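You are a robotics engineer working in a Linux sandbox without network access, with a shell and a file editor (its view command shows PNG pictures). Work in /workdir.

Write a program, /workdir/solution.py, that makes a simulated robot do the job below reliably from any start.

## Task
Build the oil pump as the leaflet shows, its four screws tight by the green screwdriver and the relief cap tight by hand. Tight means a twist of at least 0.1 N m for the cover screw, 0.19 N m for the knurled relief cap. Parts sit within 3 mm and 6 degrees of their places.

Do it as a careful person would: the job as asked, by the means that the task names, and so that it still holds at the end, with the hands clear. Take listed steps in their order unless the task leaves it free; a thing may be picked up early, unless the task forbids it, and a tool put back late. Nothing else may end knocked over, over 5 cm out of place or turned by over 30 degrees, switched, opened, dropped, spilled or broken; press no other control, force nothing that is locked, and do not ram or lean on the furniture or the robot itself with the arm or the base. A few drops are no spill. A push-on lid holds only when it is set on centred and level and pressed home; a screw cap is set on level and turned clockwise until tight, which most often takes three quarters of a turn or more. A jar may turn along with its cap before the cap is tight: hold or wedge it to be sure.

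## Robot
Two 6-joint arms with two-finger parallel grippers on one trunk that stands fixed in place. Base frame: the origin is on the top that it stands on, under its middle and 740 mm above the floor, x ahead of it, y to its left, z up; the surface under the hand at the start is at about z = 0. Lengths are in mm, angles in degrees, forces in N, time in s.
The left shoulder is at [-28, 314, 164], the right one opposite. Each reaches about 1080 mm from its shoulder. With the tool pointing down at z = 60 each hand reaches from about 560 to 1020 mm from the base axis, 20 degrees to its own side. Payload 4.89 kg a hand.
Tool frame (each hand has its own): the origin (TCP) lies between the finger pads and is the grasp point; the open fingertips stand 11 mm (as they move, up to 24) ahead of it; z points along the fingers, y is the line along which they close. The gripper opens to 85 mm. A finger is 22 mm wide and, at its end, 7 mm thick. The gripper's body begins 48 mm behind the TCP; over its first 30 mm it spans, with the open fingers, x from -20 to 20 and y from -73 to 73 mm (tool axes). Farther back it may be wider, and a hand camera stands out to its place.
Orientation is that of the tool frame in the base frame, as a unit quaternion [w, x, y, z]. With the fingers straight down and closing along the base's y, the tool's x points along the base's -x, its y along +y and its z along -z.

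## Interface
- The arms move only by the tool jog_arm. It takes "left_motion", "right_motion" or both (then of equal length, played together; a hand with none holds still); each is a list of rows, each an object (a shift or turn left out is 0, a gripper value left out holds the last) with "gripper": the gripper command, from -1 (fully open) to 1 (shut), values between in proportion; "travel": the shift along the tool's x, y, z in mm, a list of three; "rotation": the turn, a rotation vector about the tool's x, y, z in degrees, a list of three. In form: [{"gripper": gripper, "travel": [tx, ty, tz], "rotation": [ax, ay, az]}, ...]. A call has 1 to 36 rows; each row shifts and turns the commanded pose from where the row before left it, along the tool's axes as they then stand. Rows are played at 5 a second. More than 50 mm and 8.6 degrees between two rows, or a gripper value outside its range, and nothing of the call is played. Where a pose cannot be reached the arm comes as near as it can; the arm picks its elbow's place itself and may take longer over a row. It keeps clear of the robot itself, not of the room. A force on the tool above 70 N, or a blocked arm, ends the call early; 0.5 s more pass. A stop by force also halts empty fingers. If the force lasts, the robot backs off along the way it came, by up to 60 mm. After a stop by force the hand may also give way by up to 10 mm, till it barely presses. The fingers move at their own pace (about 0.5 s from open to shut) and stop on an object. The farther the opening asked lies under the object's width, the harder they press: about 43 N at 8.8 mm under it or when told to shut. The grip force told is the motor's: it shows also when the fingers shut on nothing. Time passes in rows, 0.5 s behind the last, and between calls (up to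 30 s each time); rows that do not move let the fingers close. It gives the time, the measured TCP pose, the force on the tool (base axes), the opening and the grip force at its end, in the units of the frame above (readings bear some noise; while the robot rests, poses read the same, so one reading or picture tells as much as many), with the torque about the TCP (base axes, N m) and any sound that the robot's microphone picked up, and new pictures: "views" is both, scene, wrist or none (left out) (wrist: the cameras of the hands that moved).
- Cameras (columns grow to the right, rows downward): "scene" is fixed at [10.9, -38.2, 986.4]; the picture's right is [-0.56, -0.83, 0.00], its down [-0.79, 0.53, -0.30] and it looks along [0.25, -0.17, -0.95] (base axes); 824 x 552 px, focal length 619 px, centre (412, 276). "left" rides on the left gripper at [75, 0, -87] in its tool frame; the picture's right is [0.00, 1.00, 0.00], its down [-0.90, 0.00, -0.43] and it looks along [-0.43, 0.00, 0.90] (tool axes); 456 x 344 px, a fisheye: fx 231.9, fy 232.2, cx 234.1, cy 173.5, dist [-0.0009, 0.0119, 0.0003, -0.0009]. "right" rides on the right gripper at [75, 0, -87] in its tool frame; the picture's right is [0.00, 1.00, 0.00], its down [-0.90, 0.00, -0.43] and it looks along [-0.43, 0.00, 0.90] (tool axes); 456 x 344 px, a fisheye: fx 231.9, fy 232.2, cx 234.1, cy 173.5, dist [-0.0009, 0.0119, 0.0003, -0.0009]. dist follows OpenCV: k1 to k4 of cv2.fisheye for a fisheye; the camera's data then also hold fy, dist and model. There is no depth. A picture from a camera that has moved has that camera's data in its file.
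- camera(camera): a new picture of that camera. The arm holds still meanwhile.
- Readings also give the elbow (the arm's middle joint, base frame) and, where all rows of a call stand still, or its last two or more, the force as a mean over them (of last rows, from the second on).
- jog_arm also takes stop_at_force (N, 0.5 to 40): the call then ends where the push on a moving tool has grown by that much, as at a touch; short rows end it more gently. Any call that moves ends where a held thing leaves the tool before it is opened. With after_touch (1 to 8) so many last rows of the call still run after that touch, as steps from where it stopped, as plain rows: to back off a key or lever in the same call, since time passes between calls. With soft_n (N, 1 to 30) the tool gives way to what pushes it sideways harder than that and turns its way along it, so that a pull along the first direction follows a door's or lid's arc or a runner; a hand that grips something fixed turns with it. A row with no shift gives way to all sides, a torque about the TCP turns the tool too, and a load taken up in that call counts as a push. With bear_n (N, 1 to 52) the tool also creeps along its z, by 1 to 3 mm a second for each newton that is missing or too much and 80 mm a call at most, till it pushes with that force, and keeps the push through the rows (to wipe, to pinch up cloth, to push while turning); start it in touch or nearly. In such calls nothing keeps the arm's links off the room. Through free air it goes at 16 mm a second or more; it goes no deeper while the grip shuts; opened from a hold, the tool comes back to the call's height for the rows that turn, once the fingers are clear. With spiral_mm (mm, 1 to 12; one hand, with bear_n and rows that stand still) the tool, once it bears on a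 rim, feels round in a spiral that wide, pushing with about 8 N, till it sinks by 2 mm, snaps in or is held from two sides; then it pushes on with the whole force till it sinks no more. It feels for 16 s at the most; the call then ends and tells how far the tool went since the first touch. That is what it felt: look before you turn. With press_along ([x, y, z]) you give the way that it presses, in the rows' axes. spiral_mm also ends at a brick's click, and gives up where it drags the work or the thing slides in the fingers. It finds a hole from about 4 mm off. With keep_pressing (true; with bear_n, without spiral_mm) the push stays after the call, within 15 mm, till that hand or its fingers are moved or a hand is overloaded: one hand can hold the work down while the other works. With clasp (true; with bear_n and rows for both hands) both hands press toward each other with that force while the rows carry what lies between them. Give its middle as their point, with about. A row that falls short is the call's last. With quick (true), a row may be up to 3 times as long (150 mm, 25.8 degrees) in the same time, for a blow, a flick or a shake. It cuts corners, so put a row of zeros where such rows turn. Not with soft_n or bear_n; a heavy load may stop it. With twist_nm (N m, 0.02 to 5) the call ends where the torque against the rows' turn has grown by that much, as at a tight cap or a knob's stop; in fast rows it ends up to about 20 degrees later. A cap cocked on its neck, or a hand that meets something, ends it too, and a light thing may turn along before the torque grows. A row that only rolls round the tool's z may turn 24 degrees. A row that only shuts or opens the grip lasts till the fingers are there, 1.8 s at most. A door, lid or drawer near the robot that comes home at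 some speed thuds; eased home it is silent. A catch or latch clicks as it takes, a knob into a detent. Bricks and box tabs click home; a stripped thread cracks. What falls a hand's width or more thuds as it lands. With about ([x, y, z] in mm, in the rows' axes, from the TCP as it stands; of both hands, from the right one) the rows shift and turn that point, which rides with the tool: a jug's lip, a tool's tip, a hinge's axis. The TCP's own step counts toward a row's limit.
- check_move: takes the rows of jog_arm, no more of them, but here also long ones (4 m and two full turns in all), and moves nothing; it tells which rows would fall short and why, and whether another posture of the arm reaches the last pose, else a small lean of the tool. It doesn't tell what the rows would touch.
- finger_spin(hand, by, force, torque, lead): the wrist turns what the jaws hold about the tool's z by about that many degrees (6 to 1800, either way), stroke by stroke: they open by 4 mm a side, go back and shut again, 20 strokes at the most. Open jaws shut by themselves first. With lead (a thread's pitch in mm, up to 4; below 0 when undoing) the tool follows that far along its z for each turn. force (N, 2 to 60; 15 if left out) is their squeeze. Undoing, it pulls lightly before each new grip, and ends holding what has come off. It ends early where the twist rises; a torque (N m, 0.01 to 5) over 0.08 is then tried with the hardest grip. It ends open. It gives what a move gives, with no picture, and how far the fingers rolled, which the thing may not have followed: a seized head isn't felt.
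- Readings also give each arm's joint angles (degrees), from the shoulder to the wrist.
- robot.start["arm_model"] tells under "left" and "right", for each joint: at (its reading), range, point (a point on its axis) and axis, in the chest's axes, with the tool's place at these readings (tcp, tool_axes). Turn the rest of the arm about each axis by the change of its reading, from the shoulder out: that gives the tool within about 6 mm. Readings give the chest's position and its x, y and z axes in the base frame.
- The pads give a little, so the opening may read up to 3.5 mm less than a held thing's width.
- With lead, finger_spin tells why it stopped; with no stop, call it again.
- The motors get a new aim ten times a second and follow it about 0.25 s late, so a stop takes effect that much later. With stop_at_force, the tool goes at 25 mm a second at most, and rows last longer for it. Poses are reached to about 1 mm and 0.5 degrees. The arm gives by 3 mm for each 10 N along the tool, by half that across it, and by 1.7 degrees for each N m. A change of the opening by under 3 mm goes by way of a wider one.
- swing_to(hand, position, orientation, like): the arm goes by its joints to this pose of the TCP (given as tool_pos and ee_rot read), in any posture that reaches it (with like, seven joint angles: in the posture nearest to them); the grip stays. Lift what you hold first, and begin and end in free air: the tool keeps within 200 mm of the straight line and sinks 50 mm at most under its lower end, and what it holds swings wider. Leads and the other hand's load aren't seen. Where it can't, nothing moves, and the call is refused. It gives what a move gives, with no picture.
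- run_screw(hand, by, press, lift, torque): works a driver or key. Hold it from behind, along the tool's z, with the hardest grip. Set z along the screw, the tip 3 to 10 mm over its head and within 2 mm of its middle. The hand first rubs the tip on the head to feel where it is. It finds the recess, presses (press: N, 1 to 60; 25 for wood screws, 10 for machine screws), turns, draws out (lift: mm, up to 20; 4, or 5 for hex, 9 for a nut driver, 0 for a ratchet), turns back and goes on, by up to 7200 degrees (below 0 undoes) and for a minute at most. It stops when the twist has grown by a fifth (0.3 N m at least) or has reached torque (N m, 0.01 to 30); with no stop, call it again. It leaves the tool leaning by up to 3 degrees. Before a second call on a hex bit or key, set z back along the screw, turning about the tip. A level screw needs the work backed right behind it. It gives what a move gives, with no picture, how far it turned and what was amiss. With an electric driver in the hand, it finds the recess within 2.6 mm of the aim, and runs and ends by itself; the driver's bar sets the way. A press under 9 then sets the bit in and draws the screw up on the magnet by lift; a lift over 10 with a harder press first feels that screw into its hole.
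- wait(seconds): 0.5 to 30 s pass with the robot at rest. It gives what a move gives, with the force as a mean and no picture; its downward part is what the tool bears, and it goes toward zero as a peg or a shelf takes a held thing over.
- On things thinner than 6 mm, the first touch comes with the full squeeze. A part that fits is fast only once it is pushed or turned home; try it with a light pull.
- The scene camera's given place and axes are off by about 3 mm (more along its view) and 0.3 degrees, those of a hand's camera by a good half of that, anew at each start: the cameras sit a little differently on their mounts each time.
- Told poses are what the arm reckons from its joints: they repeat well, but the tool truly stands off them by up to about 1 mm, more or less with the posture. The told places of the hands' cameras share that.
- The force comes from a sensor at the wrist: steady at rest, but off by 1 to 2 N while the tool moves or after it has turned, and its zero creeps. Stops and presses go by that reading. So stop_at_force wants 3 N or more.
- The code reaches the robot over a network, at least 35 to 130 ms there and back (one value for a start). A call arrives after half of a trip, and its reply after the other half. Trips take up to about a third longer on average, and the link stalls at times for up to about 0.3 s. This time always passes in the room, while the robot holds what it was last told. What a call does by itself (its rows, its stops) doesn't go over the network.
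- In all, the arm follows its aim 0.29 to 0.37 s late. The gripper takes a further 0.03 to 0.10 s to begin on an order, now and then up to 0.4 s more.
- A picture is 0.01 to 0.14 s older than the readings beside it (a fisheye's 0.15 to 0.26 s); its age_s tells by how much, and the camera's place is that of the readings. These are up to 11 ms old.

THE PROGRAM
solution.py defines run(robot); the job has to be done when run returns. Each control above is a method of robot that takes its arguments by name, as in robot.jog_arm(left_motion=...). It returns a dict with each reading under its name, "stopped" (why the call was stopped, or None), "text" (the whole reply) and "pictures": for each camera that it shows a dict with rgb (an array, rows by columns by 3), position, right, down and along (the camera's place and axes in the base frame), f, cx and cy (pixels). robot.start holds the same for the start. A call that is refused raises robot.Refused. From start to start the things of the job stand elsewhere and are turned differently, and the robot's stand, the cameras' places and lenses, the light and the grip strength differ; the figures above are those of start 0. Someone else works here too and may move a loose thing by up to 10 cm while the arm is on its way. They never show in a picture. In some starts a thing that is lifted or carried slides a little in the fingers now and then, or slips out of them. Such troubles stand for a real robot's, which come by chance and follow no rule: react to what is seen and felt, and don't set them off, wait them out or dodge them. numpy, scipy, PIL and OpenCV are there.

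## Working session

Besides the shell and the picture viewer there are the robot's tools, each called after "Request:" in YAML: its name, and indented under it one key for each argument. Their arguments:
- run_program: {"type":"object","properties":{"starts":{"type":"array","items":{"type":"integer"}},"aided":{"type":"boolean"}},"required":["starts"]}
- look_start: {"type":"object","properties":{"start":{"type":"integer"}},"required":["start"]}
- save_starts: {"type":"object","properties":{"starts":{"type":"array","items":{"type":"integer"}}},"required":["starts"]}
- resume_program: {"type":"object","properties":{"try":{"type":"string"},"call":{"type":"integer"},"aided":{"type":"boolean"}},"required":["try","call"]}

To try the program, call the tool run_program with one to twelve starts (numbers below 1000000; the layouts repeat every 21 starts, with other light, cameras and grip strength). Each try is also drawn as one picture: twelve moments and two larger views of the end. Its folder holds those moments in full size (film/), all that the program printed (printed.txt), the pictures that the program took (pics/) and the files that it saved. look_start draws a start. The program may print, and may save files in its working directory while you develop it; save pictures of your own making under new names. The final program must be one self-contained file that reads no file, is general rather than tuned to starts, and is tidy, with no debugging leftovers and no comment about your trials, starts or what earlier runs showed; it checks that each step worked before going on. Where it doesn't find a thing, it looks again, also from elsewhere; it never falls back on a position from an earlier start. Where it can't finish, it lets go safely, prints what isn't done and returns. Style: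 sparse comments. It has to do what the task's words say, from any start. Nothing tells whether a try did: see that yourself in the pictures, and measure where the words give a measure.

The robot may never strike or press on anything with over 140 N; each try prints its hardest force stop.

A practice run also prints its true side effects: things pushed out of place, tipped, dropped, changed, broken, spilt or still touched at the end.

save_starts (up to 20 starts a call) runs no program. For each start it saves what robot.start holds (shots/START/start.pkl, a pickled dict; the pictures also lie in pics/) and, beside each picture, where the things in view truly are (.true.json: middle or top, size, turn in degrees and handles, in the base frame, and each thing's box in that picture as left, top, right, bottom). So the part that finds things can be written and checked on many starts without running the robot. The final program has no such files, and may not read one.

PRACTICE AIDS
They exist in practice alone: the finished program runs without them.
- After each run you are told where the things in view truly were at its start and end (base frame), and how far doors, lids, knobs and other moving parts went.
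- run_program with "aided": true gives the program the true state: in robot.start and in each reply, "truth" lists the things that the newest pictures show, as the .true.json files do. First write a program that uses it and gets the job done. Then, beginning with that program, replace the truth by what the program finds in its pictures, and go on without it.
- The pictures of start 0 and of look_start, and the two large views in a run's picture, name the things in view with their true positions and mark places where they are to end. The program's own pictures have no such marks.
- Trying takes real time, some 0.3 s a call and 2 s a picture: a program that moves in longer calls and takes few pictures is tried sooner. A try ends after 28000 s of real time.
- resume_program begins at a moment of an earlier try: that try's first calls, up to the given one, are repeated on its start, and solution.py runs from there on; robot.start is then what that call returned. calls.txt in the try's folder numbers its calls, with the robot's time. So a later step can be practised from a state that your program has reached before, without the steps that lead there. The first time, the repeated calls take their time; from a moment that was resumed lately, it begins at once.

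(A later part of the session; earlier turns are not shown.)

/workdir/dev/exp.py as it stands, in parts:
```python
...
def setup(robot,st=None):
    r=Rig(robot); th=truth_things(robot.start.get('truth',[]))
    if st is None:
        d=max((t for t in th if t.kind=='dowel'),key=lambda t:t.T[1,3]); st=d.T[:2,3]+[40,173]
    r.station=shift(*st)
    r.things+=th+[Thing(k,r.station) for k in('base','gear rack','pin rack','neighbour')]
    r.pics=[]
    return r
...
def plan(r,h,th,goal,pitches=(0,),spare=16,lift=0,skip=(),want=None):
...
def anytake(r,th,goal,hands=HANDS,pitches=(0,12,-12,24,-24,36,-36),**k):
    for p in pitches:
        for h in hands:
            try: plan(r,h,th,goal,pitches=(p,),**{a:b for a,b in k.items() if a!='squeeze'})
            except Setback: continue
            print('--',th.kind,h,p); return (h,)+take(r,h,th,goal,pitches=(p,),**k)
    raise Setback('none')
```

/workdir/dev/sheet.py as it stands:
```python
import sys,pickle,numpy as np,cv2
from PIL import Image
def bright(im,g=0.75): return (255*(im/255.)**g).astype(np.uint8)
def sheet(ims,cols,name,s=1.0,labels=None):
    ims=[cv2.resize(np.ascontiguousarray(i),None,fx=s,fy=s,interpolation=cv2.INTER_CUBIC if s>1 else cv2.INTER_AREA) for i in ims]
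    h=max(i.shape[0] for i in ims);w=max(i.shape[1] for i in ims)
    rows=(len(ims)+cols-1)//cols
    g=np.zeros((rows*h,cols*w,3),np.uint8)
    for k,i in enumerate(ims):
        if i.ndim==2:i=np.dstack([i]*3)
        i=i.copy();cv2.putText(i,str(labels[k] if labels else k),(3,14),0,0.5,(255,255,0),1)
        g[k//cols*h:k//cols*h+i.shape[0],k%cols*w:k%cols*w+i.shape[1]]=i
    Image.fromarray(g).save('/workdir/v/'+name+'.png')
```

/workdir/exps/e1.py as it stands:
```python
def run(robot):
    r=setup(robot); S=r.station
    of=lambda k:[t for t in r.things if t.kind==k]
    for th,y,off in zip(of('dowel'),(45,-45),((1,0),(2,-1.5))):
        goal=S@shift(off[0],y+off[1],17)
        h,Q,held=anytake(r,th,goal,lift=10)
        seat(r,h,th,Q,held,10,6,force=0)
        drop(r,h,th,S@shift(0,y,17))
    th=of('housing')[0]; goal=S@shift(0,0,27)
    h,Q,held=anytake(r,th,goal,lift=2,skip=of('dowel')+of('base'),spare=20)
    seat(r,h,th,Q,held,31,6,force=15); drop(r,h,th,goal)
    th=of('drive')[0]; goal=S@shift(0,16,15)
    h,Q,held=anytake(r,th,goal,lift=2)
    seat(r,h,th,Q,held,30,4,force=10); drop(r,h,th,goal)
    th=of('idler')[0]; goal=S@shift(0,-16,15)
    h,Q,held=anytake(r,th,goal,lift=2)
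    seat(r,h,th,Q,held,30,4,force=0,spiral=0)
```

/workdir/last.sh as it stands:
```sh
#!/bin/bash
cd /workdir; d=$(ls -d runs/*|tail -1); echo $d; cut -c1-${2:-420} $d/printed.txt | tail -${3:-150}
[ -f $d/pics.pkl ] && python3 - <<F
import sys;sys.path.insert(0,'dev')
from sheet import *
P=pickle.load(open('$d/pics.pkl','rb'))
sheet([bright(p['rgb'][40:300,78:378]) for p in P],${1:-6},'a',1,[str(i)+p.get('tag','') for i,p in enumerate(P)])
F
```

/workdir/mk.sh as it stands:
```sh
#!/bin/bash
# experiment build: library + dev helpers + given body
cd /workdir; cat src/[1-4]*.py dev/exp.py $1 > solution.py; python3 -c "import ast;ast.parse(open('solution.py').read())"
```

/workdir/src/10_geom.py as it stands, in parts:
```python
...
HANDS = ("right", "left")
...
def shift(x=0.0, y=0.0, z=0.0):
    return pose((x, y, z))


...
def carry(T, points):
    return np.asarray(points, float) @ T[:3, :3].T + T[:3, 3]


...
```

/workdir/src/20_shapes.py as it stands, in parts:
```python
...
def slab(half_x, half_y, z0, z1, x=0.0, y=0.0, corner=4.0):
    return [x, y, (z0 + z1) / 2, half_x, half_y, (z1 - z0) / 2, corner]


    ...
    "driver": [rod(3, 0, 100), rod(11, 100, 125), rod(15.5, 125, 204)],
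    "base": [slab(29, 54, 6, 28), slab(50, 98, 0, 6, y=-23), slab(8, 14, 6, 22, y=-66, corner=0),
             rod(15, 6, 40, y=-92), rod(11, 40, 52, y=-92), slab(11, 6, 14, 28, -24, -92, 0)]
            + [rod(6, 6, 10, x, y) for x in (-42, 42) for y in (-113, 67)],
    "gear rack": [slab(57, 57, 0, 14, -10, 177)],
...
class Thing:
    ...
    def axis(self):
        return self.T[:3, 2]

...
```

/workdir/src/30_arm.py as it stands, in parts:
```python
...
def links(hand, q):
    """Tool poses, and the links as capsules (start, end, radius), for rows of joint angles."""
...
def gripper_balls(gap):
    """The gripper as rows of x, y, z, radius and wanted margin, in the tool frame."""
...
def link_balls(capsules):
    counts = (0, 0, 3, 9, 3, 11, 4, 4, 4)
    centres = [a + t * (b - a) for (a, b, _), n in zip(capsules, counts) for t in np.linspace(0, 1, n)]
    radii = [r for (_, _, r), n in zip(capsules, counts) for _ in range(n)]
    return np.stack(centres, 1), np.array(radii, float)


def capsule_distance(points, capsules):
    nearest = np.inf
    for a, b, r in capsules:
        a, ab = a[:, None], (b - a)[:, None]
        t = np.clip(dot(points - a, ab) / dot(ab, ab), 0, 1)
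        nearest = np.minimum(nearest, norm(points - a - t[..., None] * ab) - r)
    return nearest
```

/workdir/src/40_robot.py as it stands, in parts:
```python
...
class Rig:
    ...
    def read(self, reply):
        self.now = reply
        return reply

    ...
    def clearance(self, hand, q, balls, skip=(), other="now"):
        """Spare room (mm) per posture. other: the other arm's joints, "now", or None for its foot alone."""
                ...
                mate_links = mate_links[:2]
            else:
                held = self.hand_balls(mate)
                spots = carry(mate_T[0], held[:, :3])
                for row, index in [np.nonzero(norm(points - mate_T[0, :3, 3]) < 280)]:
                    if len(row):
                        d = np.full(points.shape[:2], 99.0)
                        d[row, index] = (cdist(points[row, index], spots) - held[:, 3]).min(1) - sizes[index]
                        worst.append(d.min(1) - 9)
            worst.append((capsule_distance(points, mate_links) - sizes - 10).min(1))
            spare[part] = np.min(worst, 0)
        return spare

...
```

View /workdir/v/a.png

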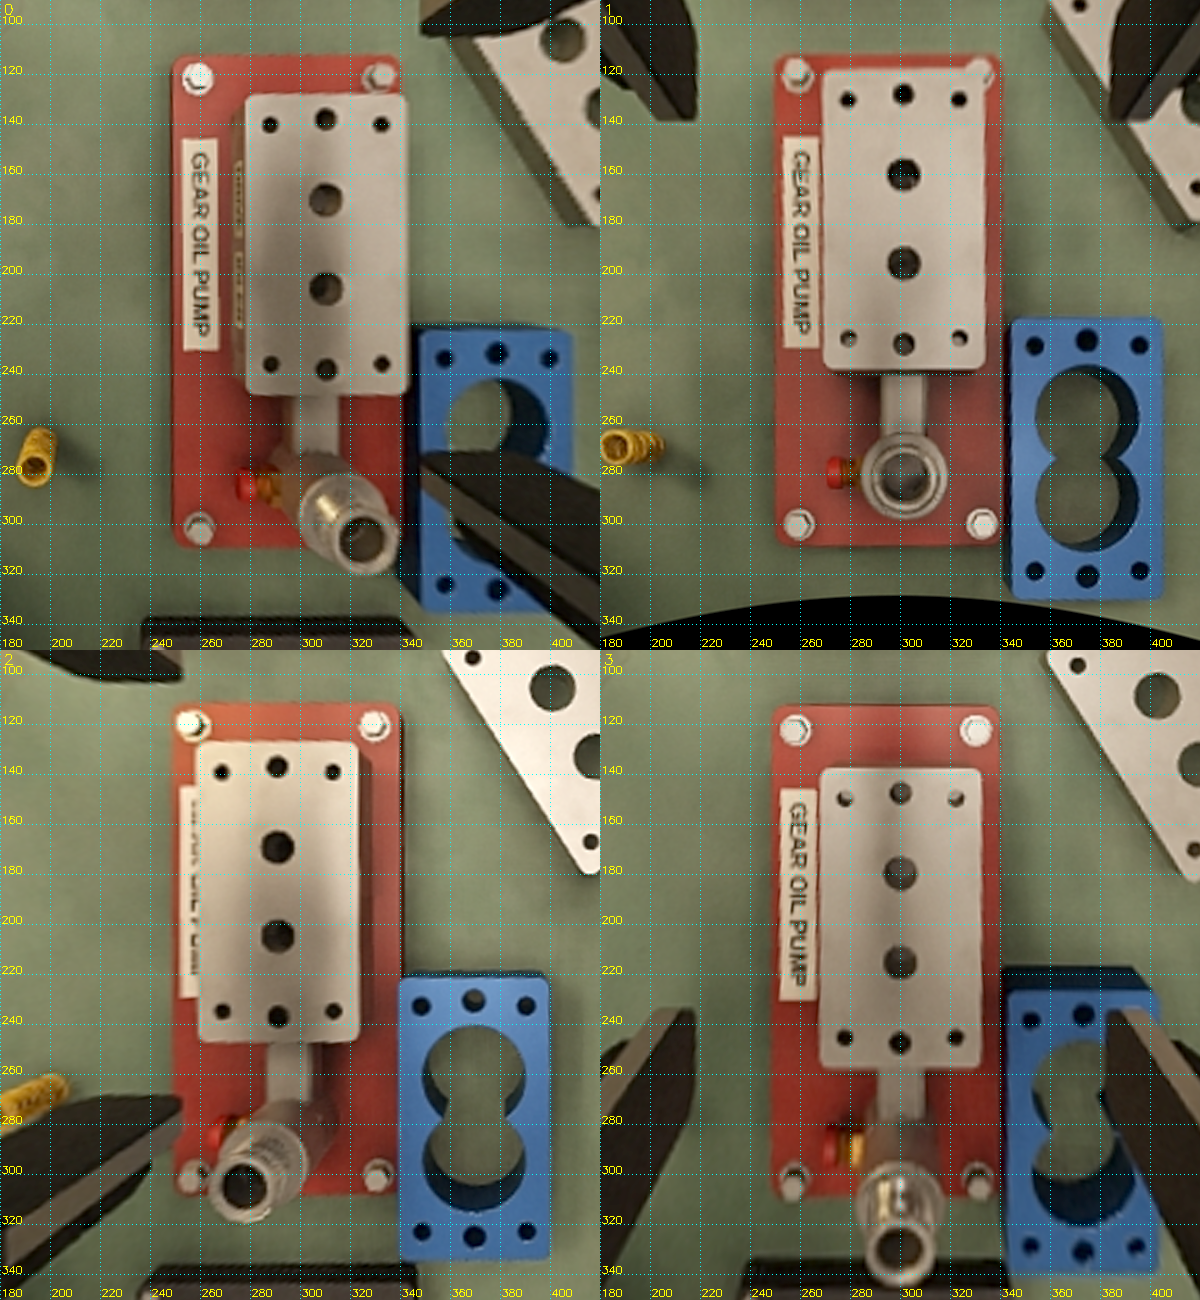

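```bash
cd /workdir && python3 - <<'E'
s=open('src/20_shapes.py').read()
s=s.replace('slab(50, 98, 0, 6, y=-23)','slab(44.5, 98, 0, 6, -5.5, -23)').replace('for x in (-42, 42) for y in (-113, 67)','for x in (-41, 32) for y in (-113, 66)')
open('src/20_shapes.py','w').write(s)
E
cat > dev/off.py <<'E'
import glob,json,pickle,sys
def load(*files,pattern='/workdir/src/[1-9]*.py'):
    g={}
    src=''.join(open(f).read() for f in sorted(glob.glob(pattern)))+''.join(open(f).read() for f in files)
    open('/tmp/_all.py','w').write(src)
    exec(compile(src,'/tmp/_all.py','exec'),g); return g
class Fake:
    def __init__(s,n):
        s.start=pickle.load(open(f'/workdir/shots/{n}/start.pkl','rb'))
        seen=[]
        for f in glob.glob(f'/workdir/shots/{n}/**/*.true.json',recursive=True):
            t=json.load(open(f))
            for x in (t if isinstance(t,list) else t.get('things',t)):
                if not any(y['name']==x['name'] and y['centre']==x['centre'] for y in seen): seen.append(x)
        s.start['truth']=seen
E
cat > /tmp/t.py <<'E'
import sys;sys.path.insert(0,'/workdir/dev')
from off import *
globals().update(load('/workdir/dev/exp.py'))
import io,contextlib
for n in range(20):
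    r=setup(Fake(n));S=r.station;out=[]
    goals={'dowel':(0,45,17),'housing':(0,0,27),'drive':(0,16,15),'idler':(0,-16,15),'cover':(0,0,45),'bush':(0,16,45),'screw':(20,43,24),'piston':(0,-92,20),'spring':(0,-92,40),'cap':(0,-92,45)}
    for th in r.things:
        if th.kind in goals:
            if th.axis[2]<.9: out.append(th.kind+':LIE');continue
            res=None
            for p in (0,12,-12,24,-24,36,-36):
                for h in HANDS:
                    try:
                        with contextlib.redirect_stdout(io.StringIO()): plan(r,h,th,S@shift(*goals[th.kind]),pitches=(p,),lift=15,spare=12)
                        res=h[0]+str(p);break
                    except Setback: pass
                if res:break
            out.append(th.kind+':'+str(res or 'NONE'))
    print(n,S[:2,3],len(out),' '.join(out),flush=True)
E
time python3 /tmp/t.py
```

```text
0 [ 300. -187.] 15 dowel:l0 dowel:r12 housing:r0 drive:LIE idler:r0 cover:r0 bush:l0 bush:l0 piston:LIE spring:l0 screw:r0 screw:r0 screw:r0 screw:r-12 cap:r0
1 [ 300. -187.] 15 dowel:l0 dowel:r12 housing:NONE drive:r0 idler:r0 cover:r0 bush:r0 bush:r0 piston:r12 spring:l0 screw:r0 screw:r-24 screw:r0 screw:r-12 cap:r0
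2 [ 300. -487.] 15 dowel:r0 dowel:r0 housing:r0 drive:r12 idler:r0 cover:r0 bush:r0 bush:l12 piston:r24 spring:r-12 screw:r36 screw:r0 screw:r0 screw:r0 cap:r0
3 [ 300. -187.] 15 dowel:l0 dowel:r12 housing:r0 drive:r0 idler:r0 cover:r0 bush:l0 bush:l0 piston:r-12 spring:l0 screw:l0 screw:r0 screw:r0 screw:r12 cap:r0
4 [ 300. -487.] 15 dowel:r0 dowel:r0 housing:r0 drive:r0 idler:r24 cover:r0 bush:NONE bush:l24 piston:r0 spring:r-12 screw:r0 screw:r0 screw:r0 screw:r0 cap:r12
5 [ 300. -487.] 15 dowel:r0 dowel:r0 housing:r0 drive:r0 idler:LIE cover:r0 bush:r0 bush:l12 piston:r0 spring:r12 screw:r0 screw:r0 screw:r0 screw:r-24 cap:r0
6 [ 300. -187.] 15 dowel:l0 dowel:r12 housing:l0 drive:r0 idler:r0 cover:r0 bush:r0 bush:r0 piston:l12 spring:r0 screw:r0 screw:l12 screw:r0 screw:r0 cap:r0
7 [ 300. -187.] 15 dowel:l0 dowel:r12 housing:r0 drive:l0 idler:r0 cover:l0 bush:r0 bush:r0 piston:r12 spring:r0 screw:r0 screw:r0 screw:r0 screw:r-12 cap:r0
8 [ 300. -587.] 14 dowel:r0 dowel:r0 housing:r0 drive:r0 idler:r0 cover:r0 bush:r0 bush:r12 piston:r0 spring:r12 screw:r0 screw:r0 screw:r0 cap:r0
9 [ 300. -187.] 15 dowel:l0 dowel:r12 housing:r0 drive:l0 idler:l0 cover:r0 bush:r0 bush:r0 piston:r12 spring:l0 screw:l0 screw:r0 screw:r0 screw:r0 cap:r0
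10 [ 300. -187.] 15 dowel:l0 dowel:r12 housing:NONE drive:r0 idler:r0 cover:r0 bush:r0 bush:r0 piston:r12 spring:l0 screw:r0 screw:r0 screw:r-12 screw:l-24 cap:r0
11 [ 300. -187.] 15 dowel:l0 dowel:r12 housing:r0 drive:r0 idler:r0 cover:r0 bush:r0 bush:l0 piston:l12 spring:l0 screw:r0 screw:r0 screw:l24 screw:r24 cap:r0
12 [ 300. -387.] 15 dowel:r12 dowel:r0 housing:l0 drive:r0 idler:LIE cover:r0 bush:r0 bush:l0 piston:NONE spring:r12 screw:r24 screw:r0 screw:r0 screw:r0 cap:r0
13 [ 300. -187.] 15 dowel:l0 dowel:r12 housing:r0 drive:r0 idler:r0 cover:r0 bush:r0 bush:r0 piston:r12 spring:r12 screw:r0 screw:r0 screw:r-24 screw:r12 cap:r0
14 [ 250. -587.] 15 dowel:r12 dowel:r12 housing:r12 drive:LIE idler:r0 cover:NONE bush:r0 bush:r0 piston:r12 spring:r0 screw:r0 screw:r0 screw:r0 screw:r0 cap:r0
15 [ 300. -187.] 15 dowel:l0 dowel:r12 housing:r0 drive:r0 idler:r0 cover:r12 bush:r0 bush:r0 piston:r12 spring:r0 screw:r0 screw:r0 screw:r-12 screw:r-24 cap:r0
16 [ 250. -487.] 15 dowel:r12 dowel:r12 housing:r24 drive:LIE idler:r12 cover:r-12 bush:r12 bush:r24 piston:r0 spring:r0 screw:r0 screw:r0 screw:r0 screw:r0 cap:r0
17 [ 300. -487.] 13 dowel:r0 dowel:r0 housing:r0 drive:r0 idler:LIE cover:r0 bush:r12 bush:l-24 piston:r0 spring:r0 screw:r0 screw:r0 cap:r0
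18 [ 250. -437.] 15 dowel:r12 dowel:r12 housing:l24 drive:l12 idler:r12 cover:NONE bush:r12 bush:r12 piston:LIE spring:r-12 screw:r0 screw:r0 screw:r-12 screw:r0 cap:r0
19 [ 300. -187.] 15 dowel:l0 dowel:r12 housing:r0 drive:r0 idler:LIE cover:r0 bush:r0 bush:r0 piston:l-24 spring:l0 screw:r0 screw:r0 screw:r12 screw:l24 cap:r0
real	0m16.731s
user	0m16.713s
sys	0m0.092s
```

Request:
run_program:
  starts: [13]
  aided: true

```text
start 13: the program crashed; ended at 12 s after 5 calls; force stops 0; side effects: none; picture: runs/013_start13/film.png
truly, at the start (base frame, mm): dowel pin middle [260.0, -360.0, 25.0], turned -90.0 degrees; dowel pin middle [260.0, -398.0, 25.0], turned -90.0 degrees; gear housing middle [441.0, 117.0, 9.0], turned -89.0 degrees; long-shafted drive gear middle [372.0, 69.0, 34.0], turned 66.0 degrees; black idler gear middle [172.0, -96.0, 26.0], turned -108.0 degrees; pump cover middle [436.0, -67.0, 6.0], turned 4.0 degrees; bronze bush middle [368.0, -269.0, 10.0], turned -10.0 degrees; bronze bush middle [424.0, 11.0, 10.0], turned 16.0 degrees; relief piston middle [230.0, -290.0, 11.0], turned -124.0 degrees; relief spring middle [315.0, -332.0, 13.0], turned 172.0 degrees; cover screw middle [374.0, -326.0, 20.0], turned -151.0 degrees; cover screw middle [392.0, -424.0, 20.0], turned -98.0 degrees; cover screw middle [345.0, -543.0, 20.0], turned -33.0 degrees; cover screw middle [383.0, -498.0, 20.0], turned 144.0 degrees; knurled relief cap middle [453.0, -248.0, 19.0], turned -5.0 degrees; green cross screwdriver middle [451.0, -428.0, 15.0], turned -92.0 degrees
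truly, at the end (base frame, mm): dowel pin middle [260.0, -360.0, 25.0], turned -90.0 degrees; dowel pin middle [260.0, -398.0, 25.0], turned -90.0 degrees; gear housing middle [441.0, 117.0, 9.0], turned -89.0 degrees; long-shafted drive gear middle [372.0, 69.0, 34.0], turned 66.0 degrees; black idler gear middle [172.0, -96.0, 26.0], turned -108.0 degrees; pump cover middle [436.0, -67.0, 6.0], turned 4.0 degrees; bronze bush middle [368.0, -269.0, 10.0], turned -10.0 degrees; bronze bush middle [424.0, 11.0, 10.0], turned 16.0 degrees; relief piston middle [230.0, -290.0, 11.0], turned -124.0 degrees; relief spring middle [315.0, -332.0, 13.0], turned 172.0 degrees; cover screw middle [374.0, -326.0, 20.0], turned -151.0 degrees; cover screw middle [392.0, -424.0, 20.0], turned -98.0 degrees; cover screw middle [345.0, -543.0, 20.0], turned -33.0 degrees; cover screw middle [383.0, -498.0, 20.0], turned 144.0 degrees; knurled relief cap middle [453.0, -248.0, 19.0], turned -5.0 degrees; green cross screwdriver middle [451.0, -428.0, 15.0], turned -92.0 degrees
plan dowel 0 5.4 21.0 150 165
-- dowel left 0
plan dowel 0 5.4 21.0 150 165
Traceback (most recent call last):
  File "solution.py", line 621, in run
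    h,Q,held=anytake(r,th,goal,lift=10)
             ~~~~~~~^^^^^^^^^^^^^^^^^^^
  File "solution.py", line 614, in anytake
    print('--',th.kind,h,p); return (h,)+take(r,h,th,goal,pitches=(p,),**k)
                                         ~~~~^^^^^^^^^^^^^^^^^^^^^^^^^^^^^^
  File "solution.py", line 588, in take
    r.go(h,P@shift(z=-60),[P],[th]); pic(r,h,'pre')
    ~~~~^^^^^^^^^^^^^^^^^^^^^^^^^^^
  File "solution.py", line 493, in go
    return self.follow(hand, path)
           ~~~~~~~~~~~^^^^^^^^^^^^
  File "solution.py", line 464, in follow
    raise Setback("the arm fell short")
<run_path>.Setback: the arm fell short
```

```bash
cd /workdir && ./last.sh 6 330 | sed -n '/housing/,$p'
```

```text
(no output)
```

```bash
cd /workdir && cut -c1-900 runs/013_start13/calls.txt | tail; python3 - <<'E'
import pickle
for n in (13,10,3):
    s=pickle.load(open(f'shots/{n}/start.pkl','rb'))
    print({k:v for k,v in s.items() if k.endswith(('angles','pos')) or k.startswith(('chest','head'))})
print(s['arm_model'])
E
```

```text
1 1.7 s jog_arm
2 3.7 s jog_arm
3 7.1 s jog_arm
4 10.1 s jog_arm
5 11.7 s jog_arm
{'left_tool_pos': [560.8, -23.6, 319.0], 'left_joint angles': [30.0, 22.6, 0.0, 66.7, 89.4, 90.0, 30.0], 'right_tool_pos': [335.6, -450.0, 331.8], 'right_joint angles': [-35.0, -35.2, 0.0, 116.0, 81.0, 90.1, -35.1], 'chest position': [0.3, 0.1, 164.0], 'chest axes': [[1.0, 0.0004, 0.0], [-0.0004, 1.0, 0.0], [0.0, 0.0, 1.0]]}
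{'left_tool_pos': [473.5, -33.1, 256.3], 'left_joint angles': [35.0, 15.6, 0.0, 85.5, 101.0, 90.0, 35.0], 'right_tool_pos': [352.8, -436.9, 281.0], 'right_joint angles': [-30.5, -32.9, 0.0, 122.5, 89.5, 90.1, -30.5], 'chest position': [0.1, 0.1, 164.0], 'chest axes': [[1.0, 0.0004, 0.0], [-0.0004, 1.0, 0.0], [0.0, 0.0, 1.0]]}
{'left_tool_pos': [474.8, -3.6, 298.4], 'left_joint angles': [32.6, 11.9, 0.0, 83.9, 95.8, 90.0, 32.6], 'right_tool_pos': [354.2, -434.9, 354.4], 'right_joint angles': [-30.0, -31.7, 0.0, 111.3, 79.6, 90.0, -30.0], 'chest position': [-0.1, 0.1, 163.9], 'chest axes': [[1.0, 0.0004, 0.0], [-0.0004, 1.0, 0.0], [0.0, 0.0, 1.0]]}
{'left': {'at': [32.55, 11.9, 0.0, 83.88, 95.79, 89.99, 32.6], 'range': [[-170.0, 170.0], [-95.0, 112.0], [0.0, 0.0], [2.0, 164.0], [-66.0, 273.0], [-170.0, 170.0], [-175.0, 175.0]], 'point': [[60.0, 420.0, 0.0], [-14.2, 303.7, 0.0], [-14.2, 303.7, 0.0], [130.1, 367.0, 415.9], [458.8, 157.1, 376.4], [390.5, 50.1, 376.4], [474.8, -3.8, 276.5]], 'axis': [[0.0, 0.0, -1.0], [0.538, 0.8429, 0.0], [0.0, 0.0, 0.0], [0.538, 0.8429, 0.0], [-0.538, -0.8429, 0.0], [0.8429, -0.538, 0.0003], [-0.0001, 0.0003, 1.0]], 'slides': [False, False, False, False, False, False, False], 'tcp': [474.8, -3.8, 134.4], 'tool_axes': [[-1.0, -0.0008, -0.0001], [-0.0008, 1.0, -0.0003], [0.0001, -0.0003, -1.0]]}, 'right': {'at': [-29.98, -31.69, 0.0, 111.26, 79.58, 90.01, -29.99], 'range': [[-170.0, 170.0], [-95.0, 112.0], [0.0, 0.0], [2.0, 164.0], [-66.0, 273.0], [-170.0, 170.0], [-175.0, 175.0]], 'point': [[60.0, -420.0, 0.0], [129.0, -300.5, 0.0], [129.0, -300.5, 0.0], [-129.9, -302.4, 361.7], [204.0, -495.0, 432.6], [267.5, -385.0, 432.6], [354.1, -435.0, 332.6]], 'axis': [[0.0, 0.0, 1.0], [0.4998, 0.8662, 0.0], [0.0, 0.0, 0.0], [0.4998, 0.8662, 0.0], [-0.4998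, -0.8662, 0.0], [-0.8662, 0.4998, -0.0001], [0.0001, -0.0001, -1.0]], 'slides': [False, False, False, False, False, False, False], 'tcp': [354.1, -435.0, 190.6], 'tool_axes': [[-1.0, -0.0001, -0.0001], [-0.0001, 1.0, -0.0001], [0.0001, -0.0001, -1.0]]}}
```

View /workdir/runs/013_start13/film.png

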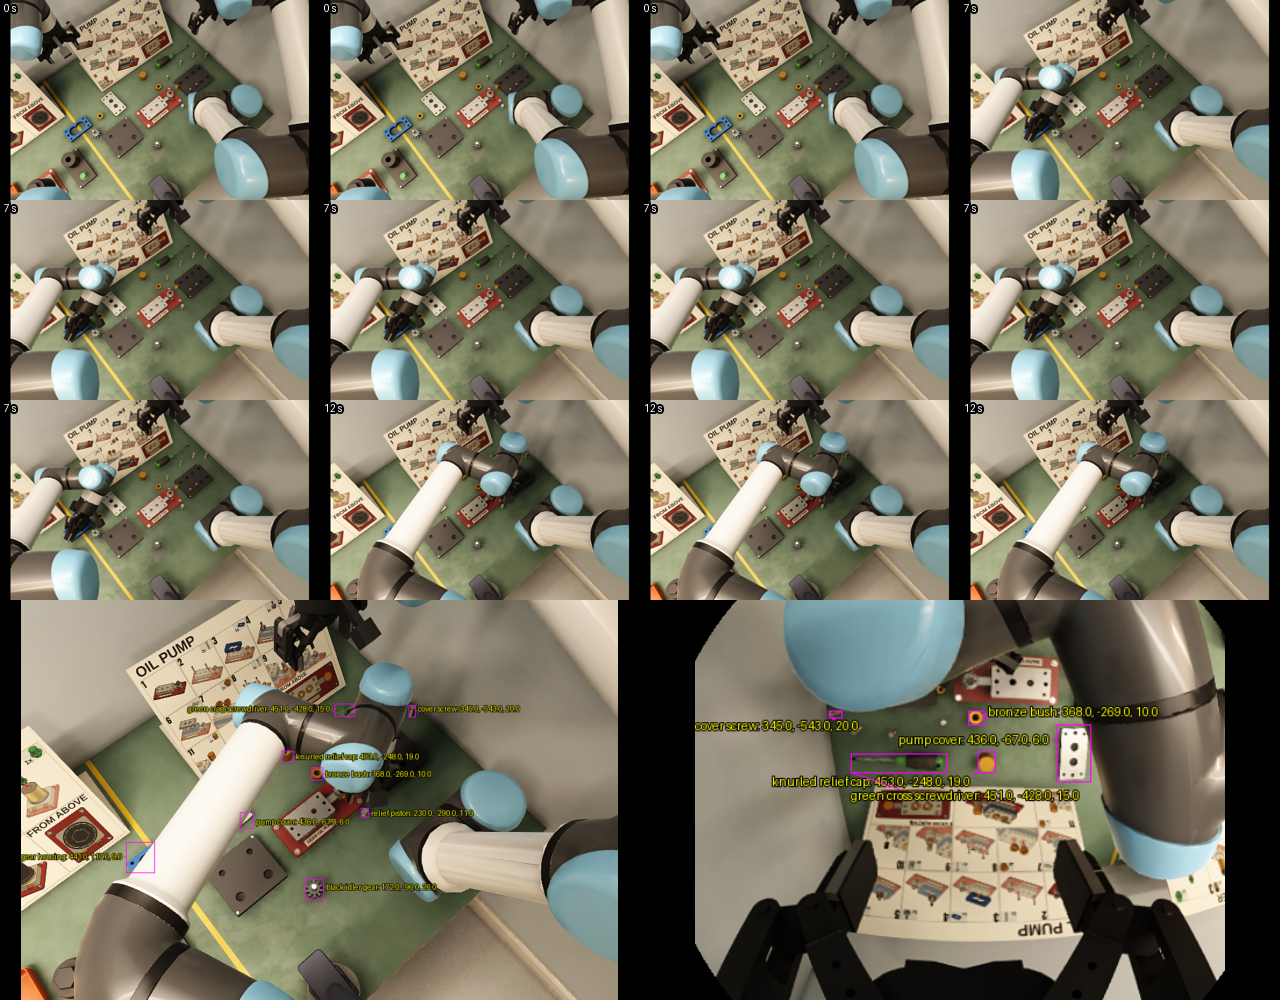

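```bash
cd /workdir && cat > exps/e2.py <<'E'
def run(robot):
    r=setup(robot); S=r.station
    of=lambda k:[t for t in r.things if t.kind==k]
    old=r.follow
    def follow(h,path):
        print(h,np.round(path,1))
        try: old(h,path)
        except Setback as e:
            print(e, links(h,path[-1])[0][0,:3,3], r.now['text']); r.read(robot.wait(seconds=1)); print(r.now['text']); raise
    r.follow=follow
    th=of('dowel')[0]
    h,Q,held=anytake(r,th,S@shift(0,45,17),lift=10)
E
./mk.sh exps/e2.py
```

```text
(no output)
```

Request:
run_program:
  starts: [13]
  aided: true

```text
start 13: the program crashed; ended at 14 s after 6 calls; force stops 0; side effects: none; picture: runs/014_start13/film.png
truly, at the start (base frame, mm): dowel pin middle [260.0, -360.0, 25.0], turned -90.0 degrees; dowel pin middle [260.0, -398.0, 25.0], turned -90.0 degrees; gear housing middle [441.0, 117.0, 9.0], turned -89.0 degrees; long-shafted drive gear middle [372.0, 69.0, 34.0], turned 66.0 degrees; black idler gear middle [172.0, -96.0, 26.0], turned -108.0 degrees; pump cover middle [436.0, -67.0, 6.0], turned 4.0 degrees; bronze bush middle [368.0, -269.0, 10.0], turned -10.0 degrees; bronze bush middle [424.0, 11.0, 10.0], turned 16.0 degrees; relief piston middle [230.0, -290.0, 11.0], turned -124.0 degrees; relief spring middle [315.0, -332.0, 13.0], turned 172.0 degrees; cover screw middle [374.0, -326.0, 20.0], turned -151.0 degrees; cover screw middle [392.0, -424.0, 20.0], turned -98.0 degrees; cover screw middle [345.0, -543.0, 20.0], turned -33.0 degrees; cover screw middle [383.0, -498.0, 20.0], turned 144.0 degrees; knurled relief cap middle [453.0, -248.0, 19.0], turned -5.0 degrees; green cross screwdriver middle [451.0, -428.0, 15.0], turned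 -92.0 degrees
truly, at the end (base frame, mm): dowel pin middle [260.0, -360.0, 25.0], turned -90.0 degrees; dowel pin middle [260.0, -398.0, 25.0], turned -90.0 degrees; gear housing middle [441.0, 117.0, 9.0], turned -89.0 degrees; long-shafted drive gear middle [372.0, 69.0, 34.0], turned 66.0 degrees; black idler gear middle [172.0, -96.0, 26.0], turned -108.0 degrees; pump cover middle [436.0, -67.0, 6.0], turned 4.0 degrees; bronze bush middle [368.0, -269.0, 10.0], turned -10.0 degrees; bronze bush middle [424.0, 11.0, 10.0], turned 16.0 degrees; relief piston middle [230.0, -290.0, 11.0], turned -124.0 degrees; relief spring middle [315.0, -332.0, 13.0], turned 172.0 degrees; cover screw middle [374.0, -326.0, 20.0], turned -151.0 degrees; cover screw middle [392.0, -424.0, 20.0], turned -98.0 degrees; cover screw middle [345.0, -543.0, 20.0], turned -33.0 degrees; cover screw middle [383.0, -498.0, 20.0], turned 144.0 degrees; knurled relief cap middle [453.0, -248.0, 19.0], turned -5.0 degrees; green cross screwdriver middle [451.0, -428.0, 15.0], turned -92.0 degrees
0.0
left_joint angles: [64.1, 40.6, 0.0, 62.7, 90.3, 88.8, 33.3]
left_elbow: [175.1, 167.9, 486.9]
left hand out of reach, approached as far as the arm can: row 4 (row 4: the arm would meet the other arm; short by 26.0 mm and 3.0 degrees)
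right_tool_pos: [375.2, -286.4, 430.4]
right_ee_rot: [0.0, 0.0, 1.0, 0.001]
right_wrist_force: [0.4, 0.6, -0.9]
right_ft_torque: [-0.1, 0.04, 0.0]
right_finger_gap: 85.1
right_gripper_force: 0.0
right_joint angles: [-0.1, -22.1, 0.0, 95.1, 73.0, 89.9, -0.2]
right_elbow: [-100.0, -413.1, 557.9]
left joints allow a turn about the tool's z of: [200.0, -140.0]
chest position: [0.3, 0.1, 164.0]
chest axes: [[1.0, 0.0, 0.0], [0.0, 1.0, 0.0], [0.0, 0.0, 1.0]]
time: 13.6
left_tool_pos: [241.3, -271.7, 138.3]
left_ee_rot: [-0.082, 0.263, 0.958, 0.078]
left_wrist_force: [2.1, -0.7, 0.4]
left_mean force: [2.25, -0.6, 0.51]
left_ft_torque: [0.06, 0.29, 0.01]
left_finger_gap: 23.7
left_gripper_force: 0.1
left_joint angles: [64.1, 40.6, 0.0, 62.8, 90.4, 88.8, 33.3]
left_elbow: [175.1, 167.9, 486.9]
right_tool_pos: [375.2, -286.4, 430.5]
right_ee_rot: [0.0, 0.0, 1.0, 0.001]
right_wrist_force: [0.5, 0.5, -0.7]
right_mean force: [0.24, 0.54, -0.77]
right_ft_torque: [-0.07, 0.05, -0.01]
right_finger_gap: 85.1
right_gripper_force: 0.0
right_joint angles: [-0.1, -22.1, 0.0, 95.1, 73.0, 89.9, -0.2]
right_elbow: [-100.0, -413.1, 557.9]
chest position: [0.3, 0.1, 164.0]
chest axes: [[1.0, 0.0, 0.0], [0.0, 1.0, 0.0], [0.0, 0.0, 1.0]]
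Traceback (most recent call last):
  File "solution.py", line 627, in run
    h,Q,held=anytake(r,th,S@shift(0,45,17),lift=10)
             ~~~~~~~^^^^^^^^^^^^^^^^^^^^^^^^^^^^^^^
  File "solution.py", line 614, in anytake
    print('--',th.kind,h,p); return (h,)+take(r,h,th,goal,pitches=(p,),**k)
                                         ~~~~^^^^^^^^^^^^^^^^^^^^^^^^^^^^^^
  File "solution.py", line 588, in take
    r.go(h,P@shift(z=-60),[P],[th]); pic(r,h,'pre')
    ~~~~^^^^^^^^^^^^^^^^^^^^^^^^^^^
  File "solution.py", line 493, in go
    return self.follow(hand, path)
           ~~~~~~~~~~~^^^^^^^^^^^^
  File "solution.py", line 622, in follow
    try: old(h,path)
         ~~~^^^^^^^^
  File "solution.py", line 464, in follow
    raise Setback("the arm fell short")
<run_path>.Setback: the arm fell short
```

```bash
cd /workdir && head -c 900 runs/014_start13/printed.txt; cat > /tmp/t.py <<'E'
import sys;sys.path.insert(0,'/workdir/dev')
from off import *
globals().update(load('/workdir/dev/exp.py'))
r=setup(Fake(13))
ql=np.array([64.1,40.6,62.7,90.3,88.8,33.3]);qr=np.array([-0.1,-22.1,95.1,73,89.9,-0.2])
print(r.clearance('left',ql,gripper_balls(24),(),qr))
T,c=links('left',ql);T2,c2=links('right',qr)
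g=gripper_balls(85);P=carry(T2[0],g[:,:3])
for i,cc in enumerate(c):
    d=capsule_distance(P[None],[cc])[0]-g[:,3];print(i,d.min().round(1),g[d.argmin()],np.round(cc[0]),np.round(cc[1]))
a,rad=link_balls(c2)
print([ (capsule_distance(a,[cc])[0]-rad).min().round() for cc in c])
E
python3 /tmp/t.py; cat dev/fitself.py | head -60
```

```text
plan dowel 0 5.4 21.0 150 165
-- dowel left 0
plan dowel 0 5.4 21.0 150 165
right [[-35.  -35.2 116.   81.   90.1 -35.1]
 [  0.  -22.   95.   73.   90.    0. ]]
left [[ 30.   22.6  66.7  89.4  90.   30. ]
 [ 38.6  37.4  85.6  57.2 120.8  72.1]
 [ 62.   32.9  69.4  75.3  87.8  30.3]
 [ 66.   47.7  56.7 104.3  90.   36. ]]
the arm fell short [ 260.         -360.          111.13284957] time: 12.0
left_tool_pos: [241.4, -271.6, 138.2]
left_ee_rot: [-0.083, 0.262, 0.958, 0.078]
left_wrist_force: [2.7, -0.6, 0.5]
left_ft_torque: [0.04, 0.38, 0.03]
left_finger_gap: 23.7
left_gripper_force: 0.0
left_joint angles: [64.1, 40.6, 0.0, 62.7, 90.3, 88.8, 33.3]
left_elbow: [175.1, 167.9, 486.9]
left hand out of reach, approached as far as the arm can: row 4 (row 4: the arm would meet the other arm; short by 26.0 mm and 3.0 degrees)
right_tool_pos: [375.2, -286.4, 430.4]
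right_ee_rot: [0.0, 0.0, 1.0, 0.[20.72167053]
0 730.4 [10.3        49.5        10.47082355  0.3         0.        ] [[ 60. 420.  -0.]] [[ 60. 420.  64.]]
1 694.8 [  9.          68.5        -39.02917645   8.           1.        ] [[ 60. 420.  64.]] [[ 60. 420. 184.]]
2 703.3 [  9.          68.5        -39.02917645   8.           1.        ] [[ 26. 403. 164.]] [[-82. 351. 164.]]
3 388.0 [  83.    0. -100.   26.    3.] [[-64. 360. 164.]] [[ 57. 111. 487.]]
4 365.8 [  9.          68.5        -39.02917645   8.           1.        ] [[157. 159. 487.]] [[ 49. 107. 487.]]
5 29.8 [10.3        49.5        10.47082355  0.3         0.        ] [[175. 168. 487.]] [[ 341. -175.  396.]]
6 28.5 [10.3        49.5        10.47082355  0.3         0.        ] [[ 359. -166.  396.]] [[ 233. -227.  396.]]
7 61.9 [ 10.3        -43.          10.47082355   0.3          0.        ] [[ 223. -222.  399.]] [[ 274. -327.  372.]]
8 56.8 [ 10.3        -43.          10.47082355   0.3          0.        ] [[ 272. -322.  393.]] [[ 259. -301.  286.]]
[np.float64(553.0), np.float64(562.0), np.float64(509.0), np.float64(310.0), np.float64(296.0), np.float64(139.0), np.float64(138.0), np.float64(153.0), np.float64(134.0)]
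import re,collections
exec(open('dev/lib0.py').read());exec(open('dev/k0.py').read())
r=pickle.load(open('runs/006_start2/chk.pkl','rb'))
def caps(d):
    S,l,u,v,a,E,W1,W=[d[k][0] for k in('S','l','u','v','a','E','W1','W')];z=d['R'][0][:,2]
    return dict(base=(S-Z*164,S-Z*100,75),sh=(S-Z*100,S+Z*20,60),sh2=(S+38*l,S+158*l,60),up=(S+138*l,S+138*l+400*u,50),el=(E+27*l,E+147*l,55),
      fo=(E+7*l+10*v,E+7*l+390*v,38),w1=(W1-13*l,W1+127*l,40),w2=(W-110*a,W+10*a,40),w2b=(W-20*z,W+60*z,40))
def tip(g): return 11+np.sqrt(57.15**2-(g/2-5.4)**2)-43.5
def grip(g):
    t=tip(g);P={}
    box=lambda xs,ys,zs:np.array([[x,y,z,0] for x in xs for y in ys for z in zs],float)
    P['pad']=box((-11,11),(-g/2-7.5,g/2+7.5),(t,t-37))
    P['fol']=box((-14,14),(-g/2-32,g/2+32),(t-48,))
    k=60+g/85*8;P['kn']=box((-15,15),(-k-5,k+5),(-68-g/85*22,))
    P['body']=np.array([[0,0,z,40] for z in(-95,-120,-145,-170)],float)
    P['box']=box((-53,),(-20,20),(-80,-125))
    P['cam']=np.array([[x,y,z,0] for x,z in((66,-92),(85,-82),(102,-108),(82,-119)) for y in(-15,15)],float)
    return P
def sd(X,c):
    A,B,rad=c;t=np.clip((X[:,:3]-A)@(B-A)/np.dot(B-A,B-A),0,1)
    return (np.linalg.norm(X[:,:3]-A-t[:,None]*(B-A),axis=1)-rad-X[:,3]).min()
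out=collections.defaultdict(list)
for x in r:
    m=re.search(r'row 2 \(row 2: the arm would meet (.*?); short by ([\d.]+) mm and ([\d.]+)',x['text'])
    if not m: continue
    dv=x['p']-x['p0'];p=x['p']-dv/np.linalg.norm(dv)*float(m[2]);h=x['h'];o='left' if h=='right' else 'right'
    d=chain(h,ik(h,p,x['R']));C=caps(d);O=caps(chain(o,x['q'][o]))
    G={k:np.c_[v[:,:3]@x['R'].T+p,v[:,3]] for k,v in grip(x['gap'][h]).items()}
    seg=lambda c:np.c_[np.linspace(c[0],c[1],25),np.full(25,c[2])]
    T=dict(pole=(Z*0,Z*900,15),plate=(np.array([-50,0,97.]),np.array([50,0,97.]),26),disc=(Z*0,Z*1,55))
    L=[]
    for k,X in list(G.items())+[(k,seg(C[k])) for k in('w1','w2','w2b','fo','el','up')]:
        for n,c in list({'o'+a:b for a,b in O.items()}.items())+list(T.items())+([(n,C[n]) for n in('base','sh','sh2','up')] if k not in('fo','el','up') else [])+([('fo',C['fo'])] if k in G else []):
            L.append((sd(X,c),k,n))
    L.sort();out[(h,m[1],L[0][1],L[0][2])].append(round(L[0][0]))
for k in sorted(out):print(k,sorted(out[k]))
```

```bash
cd /workdir && python3 - <<'E'
s=open('src/40_robot.py').read()
s=s.replace("worst.append(d.min(1) - 9)","worst.append(d.min(1) - 30)").replace("worst.append((capsule_distance(points, mate_links) - sizes - 10).min(1))","worst.append((capsule_distance(points, mate_links) - sizes - (10 if other is None else 20)).min(1))")
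open('src/40_robot.py','w').write(s)
E
./mk.sh exps/e1.py
```

```text
(no output)
```

Request:
run_program:
  starts: [13]
  aided: true

```text
start 13: the program ran to its end; ended at 128 s after 88 calls; force stops 0; side effects: pump idler is still touched; picture: runs/015_start13/film.png
truly, at the start (base frame, mm): dowel pin middle [260.0, -360.0, 25.0], turned -90.0 degrees; dowel pin middle [260.0, -398.0, 25.0], turned -90.0 degrees; gear housing middle [441.0, 117.0, 9.0], turned -89.0 degrees; long-shafted drive gear middle [372.0, 69.0, 34.0], turned 66.0 degrees; black idler gear middle [172.0, -96.0, 26.0], turned -108.0 degrees; pump cover middle [436.0, -67.0, 6.0], turned 4.0 degrees; bronze bush middle [368.0, -269.0, 10.0], turned -10.0 degrees; bronze bush middle [424.0, 11.0, 10.0], turned 16.0 degrees; relief piston middle [230.0, -290.0, 11.0], turned -124.0 degrees; relief spring middle [315.0, -332.0, 13.0], turned 172.0 degrees; cover screw middle [374.0, -326.0, 20.0], turned -151.0 degrees; cover screw middle [392.0, -424.0, 20.0], turned -98.0 degrees; cover screw middle [345.0, -543.0, 20.0], turned -33.0 degrees; cover screw middle [383.0, -498.0, 20.0], turned 144.0 degrees; knurled relief cap middle [453.0, -248.0, 19.0], turned -5.0 degrees; green cross screwdriver middle [451.0, -428.0, 15.0], turned -92.0 degrees
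truly, at the end (base frame, mm): dowel pin middle [300.0, -143.0, 37.0], turned -79.0 degrees; dowel pin middle [300.0, -233.0, 37.0], turned -49.0 degrees; gear housing middle [300.0, -188.0, 37.0], turned -90.0 degrees; long-shafted drive gear middle [300.0, -171.0, 51.0], turned 45.0 degrees; black idler gear middle [300.0, -203.0, 43.0], turned -136.0 degrees; pump cover middle [436.0, -67.0, 6.0], turned 4.0 degrees; bronze bush middle [368.0, -269.0, 10.0], turned -10.0 degrees; bronze bush middle [424.0, 11.0, 10.0], turned 16.0 degrees; relief piston middle [230.0, -290.0, 11.0], turned -124.0 degrees; relief spring middle [315.0, -332.0, 13.0], turned 172.0 degrees; cover screw middle [374.0, -326.0, 20.0], turned -151.0 degrees; cover screw middle [392.0, -424.0, 20.0], turned -98.0 degrees; cover screw middle [345.0, -543.0, 20.0], turned -33.0 degrees; cover screw middle [383.0, -498.0, 20.0], turned 144.0 degrees; knurled relief cap middle [453.0, -248.0, 19.0], turned -5.0 degrees; green cross screwdriver middle [451.0, -428.0, 15.0], turned -92.0 degrees
s much as was asked; the commanded pose now lies on the row's line, as far along as the tool got []
     part at [ 300.3 -187.1   28.1]
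   truth [([300.0, -187.0, 37.0], -90.0, 0)]
bear | 80.2 [300.8, -187.1, 51.5] F [-3.6, 0.1, 11.6] M [-0.07, -0.11, 0.11] gap 57.9 43.0 | None []
     part at [ 300.8 -187.    27.6]
   truth [([301.0, -187.0, 37.0], -90.0, 0)]
   truth [([300.0, -188.0, 37.0], -90.0, 0)]
plan drive 0 8.0 18.0 -69 -90
-- drive right 0
plan drive 0 8.0 18.0 -69 -90
at | 90.8 [371.7, 68.9, 71.4] F [0.1, 0.7, -0.6] M [-0.09, 0.02, 0.0] gap 28.5 0.1 | None []
shut | 92.2 [371.8, 68.8, 71.5] F [-1.1, 0.1, 2.1] M [-0.17, -0.08, -0.02] gap 12.2 43.0 | None []
up | 93.8 [371.7, 68.7, 130.6] F [0.2, 0.6, -1.4] M [-0.07, 0.01, -0.03] gap 12.2 43.0 | None []
   truth [([372.0, 69.0, 93.0], 66.0, 0)]
above | 97.8 [300.1, -171.7, 120.2] F [0.0, -0.5, -1.2] M [0.08, 0.01, -0.02] gap 12.2 42.5 | None []
     part at [ 300.2 -171.6   49.2]
   truth [([300.0, -172.0, 82.0], 45.0, 0)]
down | 102.4 [300.1, -171.7, 88.5] F [0.1, 0.4, -0.3] M [-0.05, 0.01, 0.03] gap 12.2 42.4 | stopped in row 20 (right hand): the force on the tool changed by as much as was asked; the commanded pose now lies on the row's line, as far along as the tool got []
     part at [ 300.3 -171.5   17.5]
   truth [([300.0, -171.0, 51.0], 45.0, 0)]
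bear | 105.3 [300.2, -171.7, 88.4] F [-2.3, -1.0, 8.0] M [-0.05, 0.04, 0.02] gap 12.2 42.6 | None []
     part at [ 300.4 -171.5   17.4]
   truth [([300.0, -171.0, 51.0], 45.0, 0)]
   truth [([300.0, -171.0, 51.0], 45.0, 0)]
plan idler 0 5.6 7.2 -63 -90
-- idler right 0
plan idler 0 5.6 7.2 -63 -90
at | 115.7 [171.9, -95.5, 59.6] F [-0.8, 1.4, -0.3] M [-0.2, -0.11, 0.02] gap 28.2 0.0 | None []
shut | 117.1 [171.9, -95.5, 59.7] F [-0.4, 1.5, 0.0] M [-0.26, -0.02, 0.02] gap 12.2 42.9 | None []
up | 118.8 [171.8, -95.5, 119.7] F [-0.5, 1.0, -2.2] M [-0.14, -0.08, -0.02] gap 12.2 42.5 | None []
   truth [([172.0, -96.0, 86.0], -108.0, 0)]
above | 123.6 [299.5, -202.3, 107.9] F [0.8, 0.1, -2.9] M [-0.02, 0.1, 0.01] gap 12.2 42.6 | None []
     part at [ 299.6 -203.    48.7]
   truth [([300.0, -203.0, 74.0], -136.0, 0)]
down | 128.0 [299.9, -202.3, 76.8] F [0.2, 0.1, 1.6] M [0.01, 0.01, 0.01] gap 12.2 42.2 | stopped in row 18 (right hand): the force on the tool changed by as much as was asked; the commanded pose now lies on the row's line, as far along as the tool got []
     part at [ 300.  -203.    17.6]
   truth [([300.0, -203.0, 43.0], -136.0, 0)]
```

```bash
cd /workdir && ./last.sh 6 330 | sed -n '/housing/,$p'
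```

```text
plan housing 0 4.0 28.0 -89 -90
-- housing right 0
plan housing 0 4.0 28.0 -89 -90
at | 65.0 [441.1, 117.0, 23.8] F [-1.6, 1.7, 0.9] M [-0.23, -0.22, -0.01] gap 78.1 0.0 | None []
shut | 66.6 [440.9, 116.9, 23.9] F [-1.8, 1.9, 1.9] M [-0.42, -0.12, -0.05] gap 57.9 42.4 | None []
up | 68.2 [440.7, 117.2, 84.0] F [-1.6, 2.1, -1.1] M [-0.3, -0.22, -0.03] gap 57.9 42.7 | None []
   truth [([441.0, 117.0, 69.0], -89.0, 0)]
above | 72.6 [300.3, -187.3, 85.9] F [-1.6, 2.0, -0.8] M [-0.28, -0.22, 0.0] gap 57.9 42.9 | None []
     part at [ 300.4 -187.1   62. ]
   truth [([300.0, -188.0, 71.0], -90.0, 0)]
down | 77.3 [300.3, -187.2, 52.0] F [0.1, -0.4, -2.0] M [0.05, 0.01, 0.0] gap 57.9 42.7 | stopped in row 20 (right hand): the force on the tool changed by as much as was asked; the commanded pose now lies on the row's line, as far along as the tool got []
     part at [ 300.3 -187.1   28.1]
   truth [([300.0, -187.0, 37.0], -90.0, 0)]
bear | 80.2 [300.8, -187.1, 51.5] F [-3.6, 0.1, 11.6] M [-0.07, -0.11, 0.11] gap 57.9 43.0 | None []
     part at [ 300.8 -187.    27.6]
   truth [([301.0, -187.0, 37.0], -90.0, 0)]
   truth [([300.0, -188.0, 37.0], -90.0, 0)]
plan drive 0 8.0 18.0 -69 -90
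-- drive right 0
plan drive 0 8.0 18.0 -69 -90
at | 90.8 [371.7, 68.9, 71.4] F [0.1, 0.7, -0.6] M [-0.09, 0.02, 0.0] gap 28.5 0.1 | None []
shut | 92.2 [371.8, 68.8, 71.5] F [-1.1, 0.1, 2.1] M [-0.17, -0.08, -0.02] gap 12.2 43.0 | None []
up | 93.8 [371.7, 68.7, 130.6] F [0.2, 0.6, -1.4] M [-0.07, 0.01, -0.03] gap 12.2 43.0 | None []
   truth [([372.0, 69.0, 93.0], 66.0, 0)]
above | 97.8 [300.1, -171.7, 120.2] F [0.0, -0.5, -1.2] M [0.08, 0.01, -0.02] gap 12.2 42.5 | None []
     part at [ 300.2 -171.6   49.2]
   truth [([300.0, -172.0, 82.0], 45.0, 0)]
down | 102.4 [300.1, -171.7, 88.5] F [0.1, 0.4, -0.3] M [-0.05, 0.01, 0.03] gap 12.2 42.4 | stopped in row 20 (right hand): the force on the tool changed by as much as was asked; the commanded pose now lies on the row's line, as far along as the tool got []
     part at [ 300.3 -171.5   17.5]
   truth [([300.0, -171.0, 51.0], 45.0, 0)]
bear | 105.3 [300.2, -171.7, 88.4] F [-2.3, -1.0, 8.0] M [-0.05, 0.04, 0.02] gap 12.2 42.6 | None []
     part at [ 300.4 -171.5   17.4]
   truth [([300.0, -171.0, 51.0], 45.0, 0)]
   truth [([300.0, -171.0, 51.0], 45.0, 0)]
plan idler 0 5.6 7.2 -63 -90
-- idler right 0
plan idler 0 5.6 7.2 -63 -90
at | 115.7 [171.9, -95.5, 59.6] F [-0.8, 1.4, -0.3] M [-0.2, -0.11, 0.02] gap 28.2 0.0 | None []
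shut | 117.1 [171.9, -95.5, 59.7] F [-0.4, 1.5, 0.0] M [-0.26, -0.02, 0.02] gap 12.2 42.9 | None []
up | 118.8 [171.8, -95.5, 119.7] F [-0.5, 1.0, -2.2] M [-0.14, -0.08, -0.02] gap 12.2 42.5 | None []
   truth [([172.0, -96.0, 86.0], -108.0, 0)]
above | 123.6 [299.5, -202.3, 107.9] F [0.8, 0.1, -2.9] M [-0.02, 0.1, 0.01] gap 12.2 42.6 | None []
     part at [ 299.6 -203.    48.7]
   truth [([300.0, -203.0, 74.0], -136.0, 0)]
down | 128.0 [299.9, -202.3, 76.8] F [0.2, 0.1, 1.6] M [0.01, 0.01, 0.01] gap 12.2 42.2 | stopped in row 18 (right hand): the force on the tool changed by as much as was asked; the commanded pose now lies on the row's line, as far along as the tool got []
     part at [ 300.  -203.    17.6]
   truth [([300.0, -203.0, 43.0], -136.0, 0)]
```

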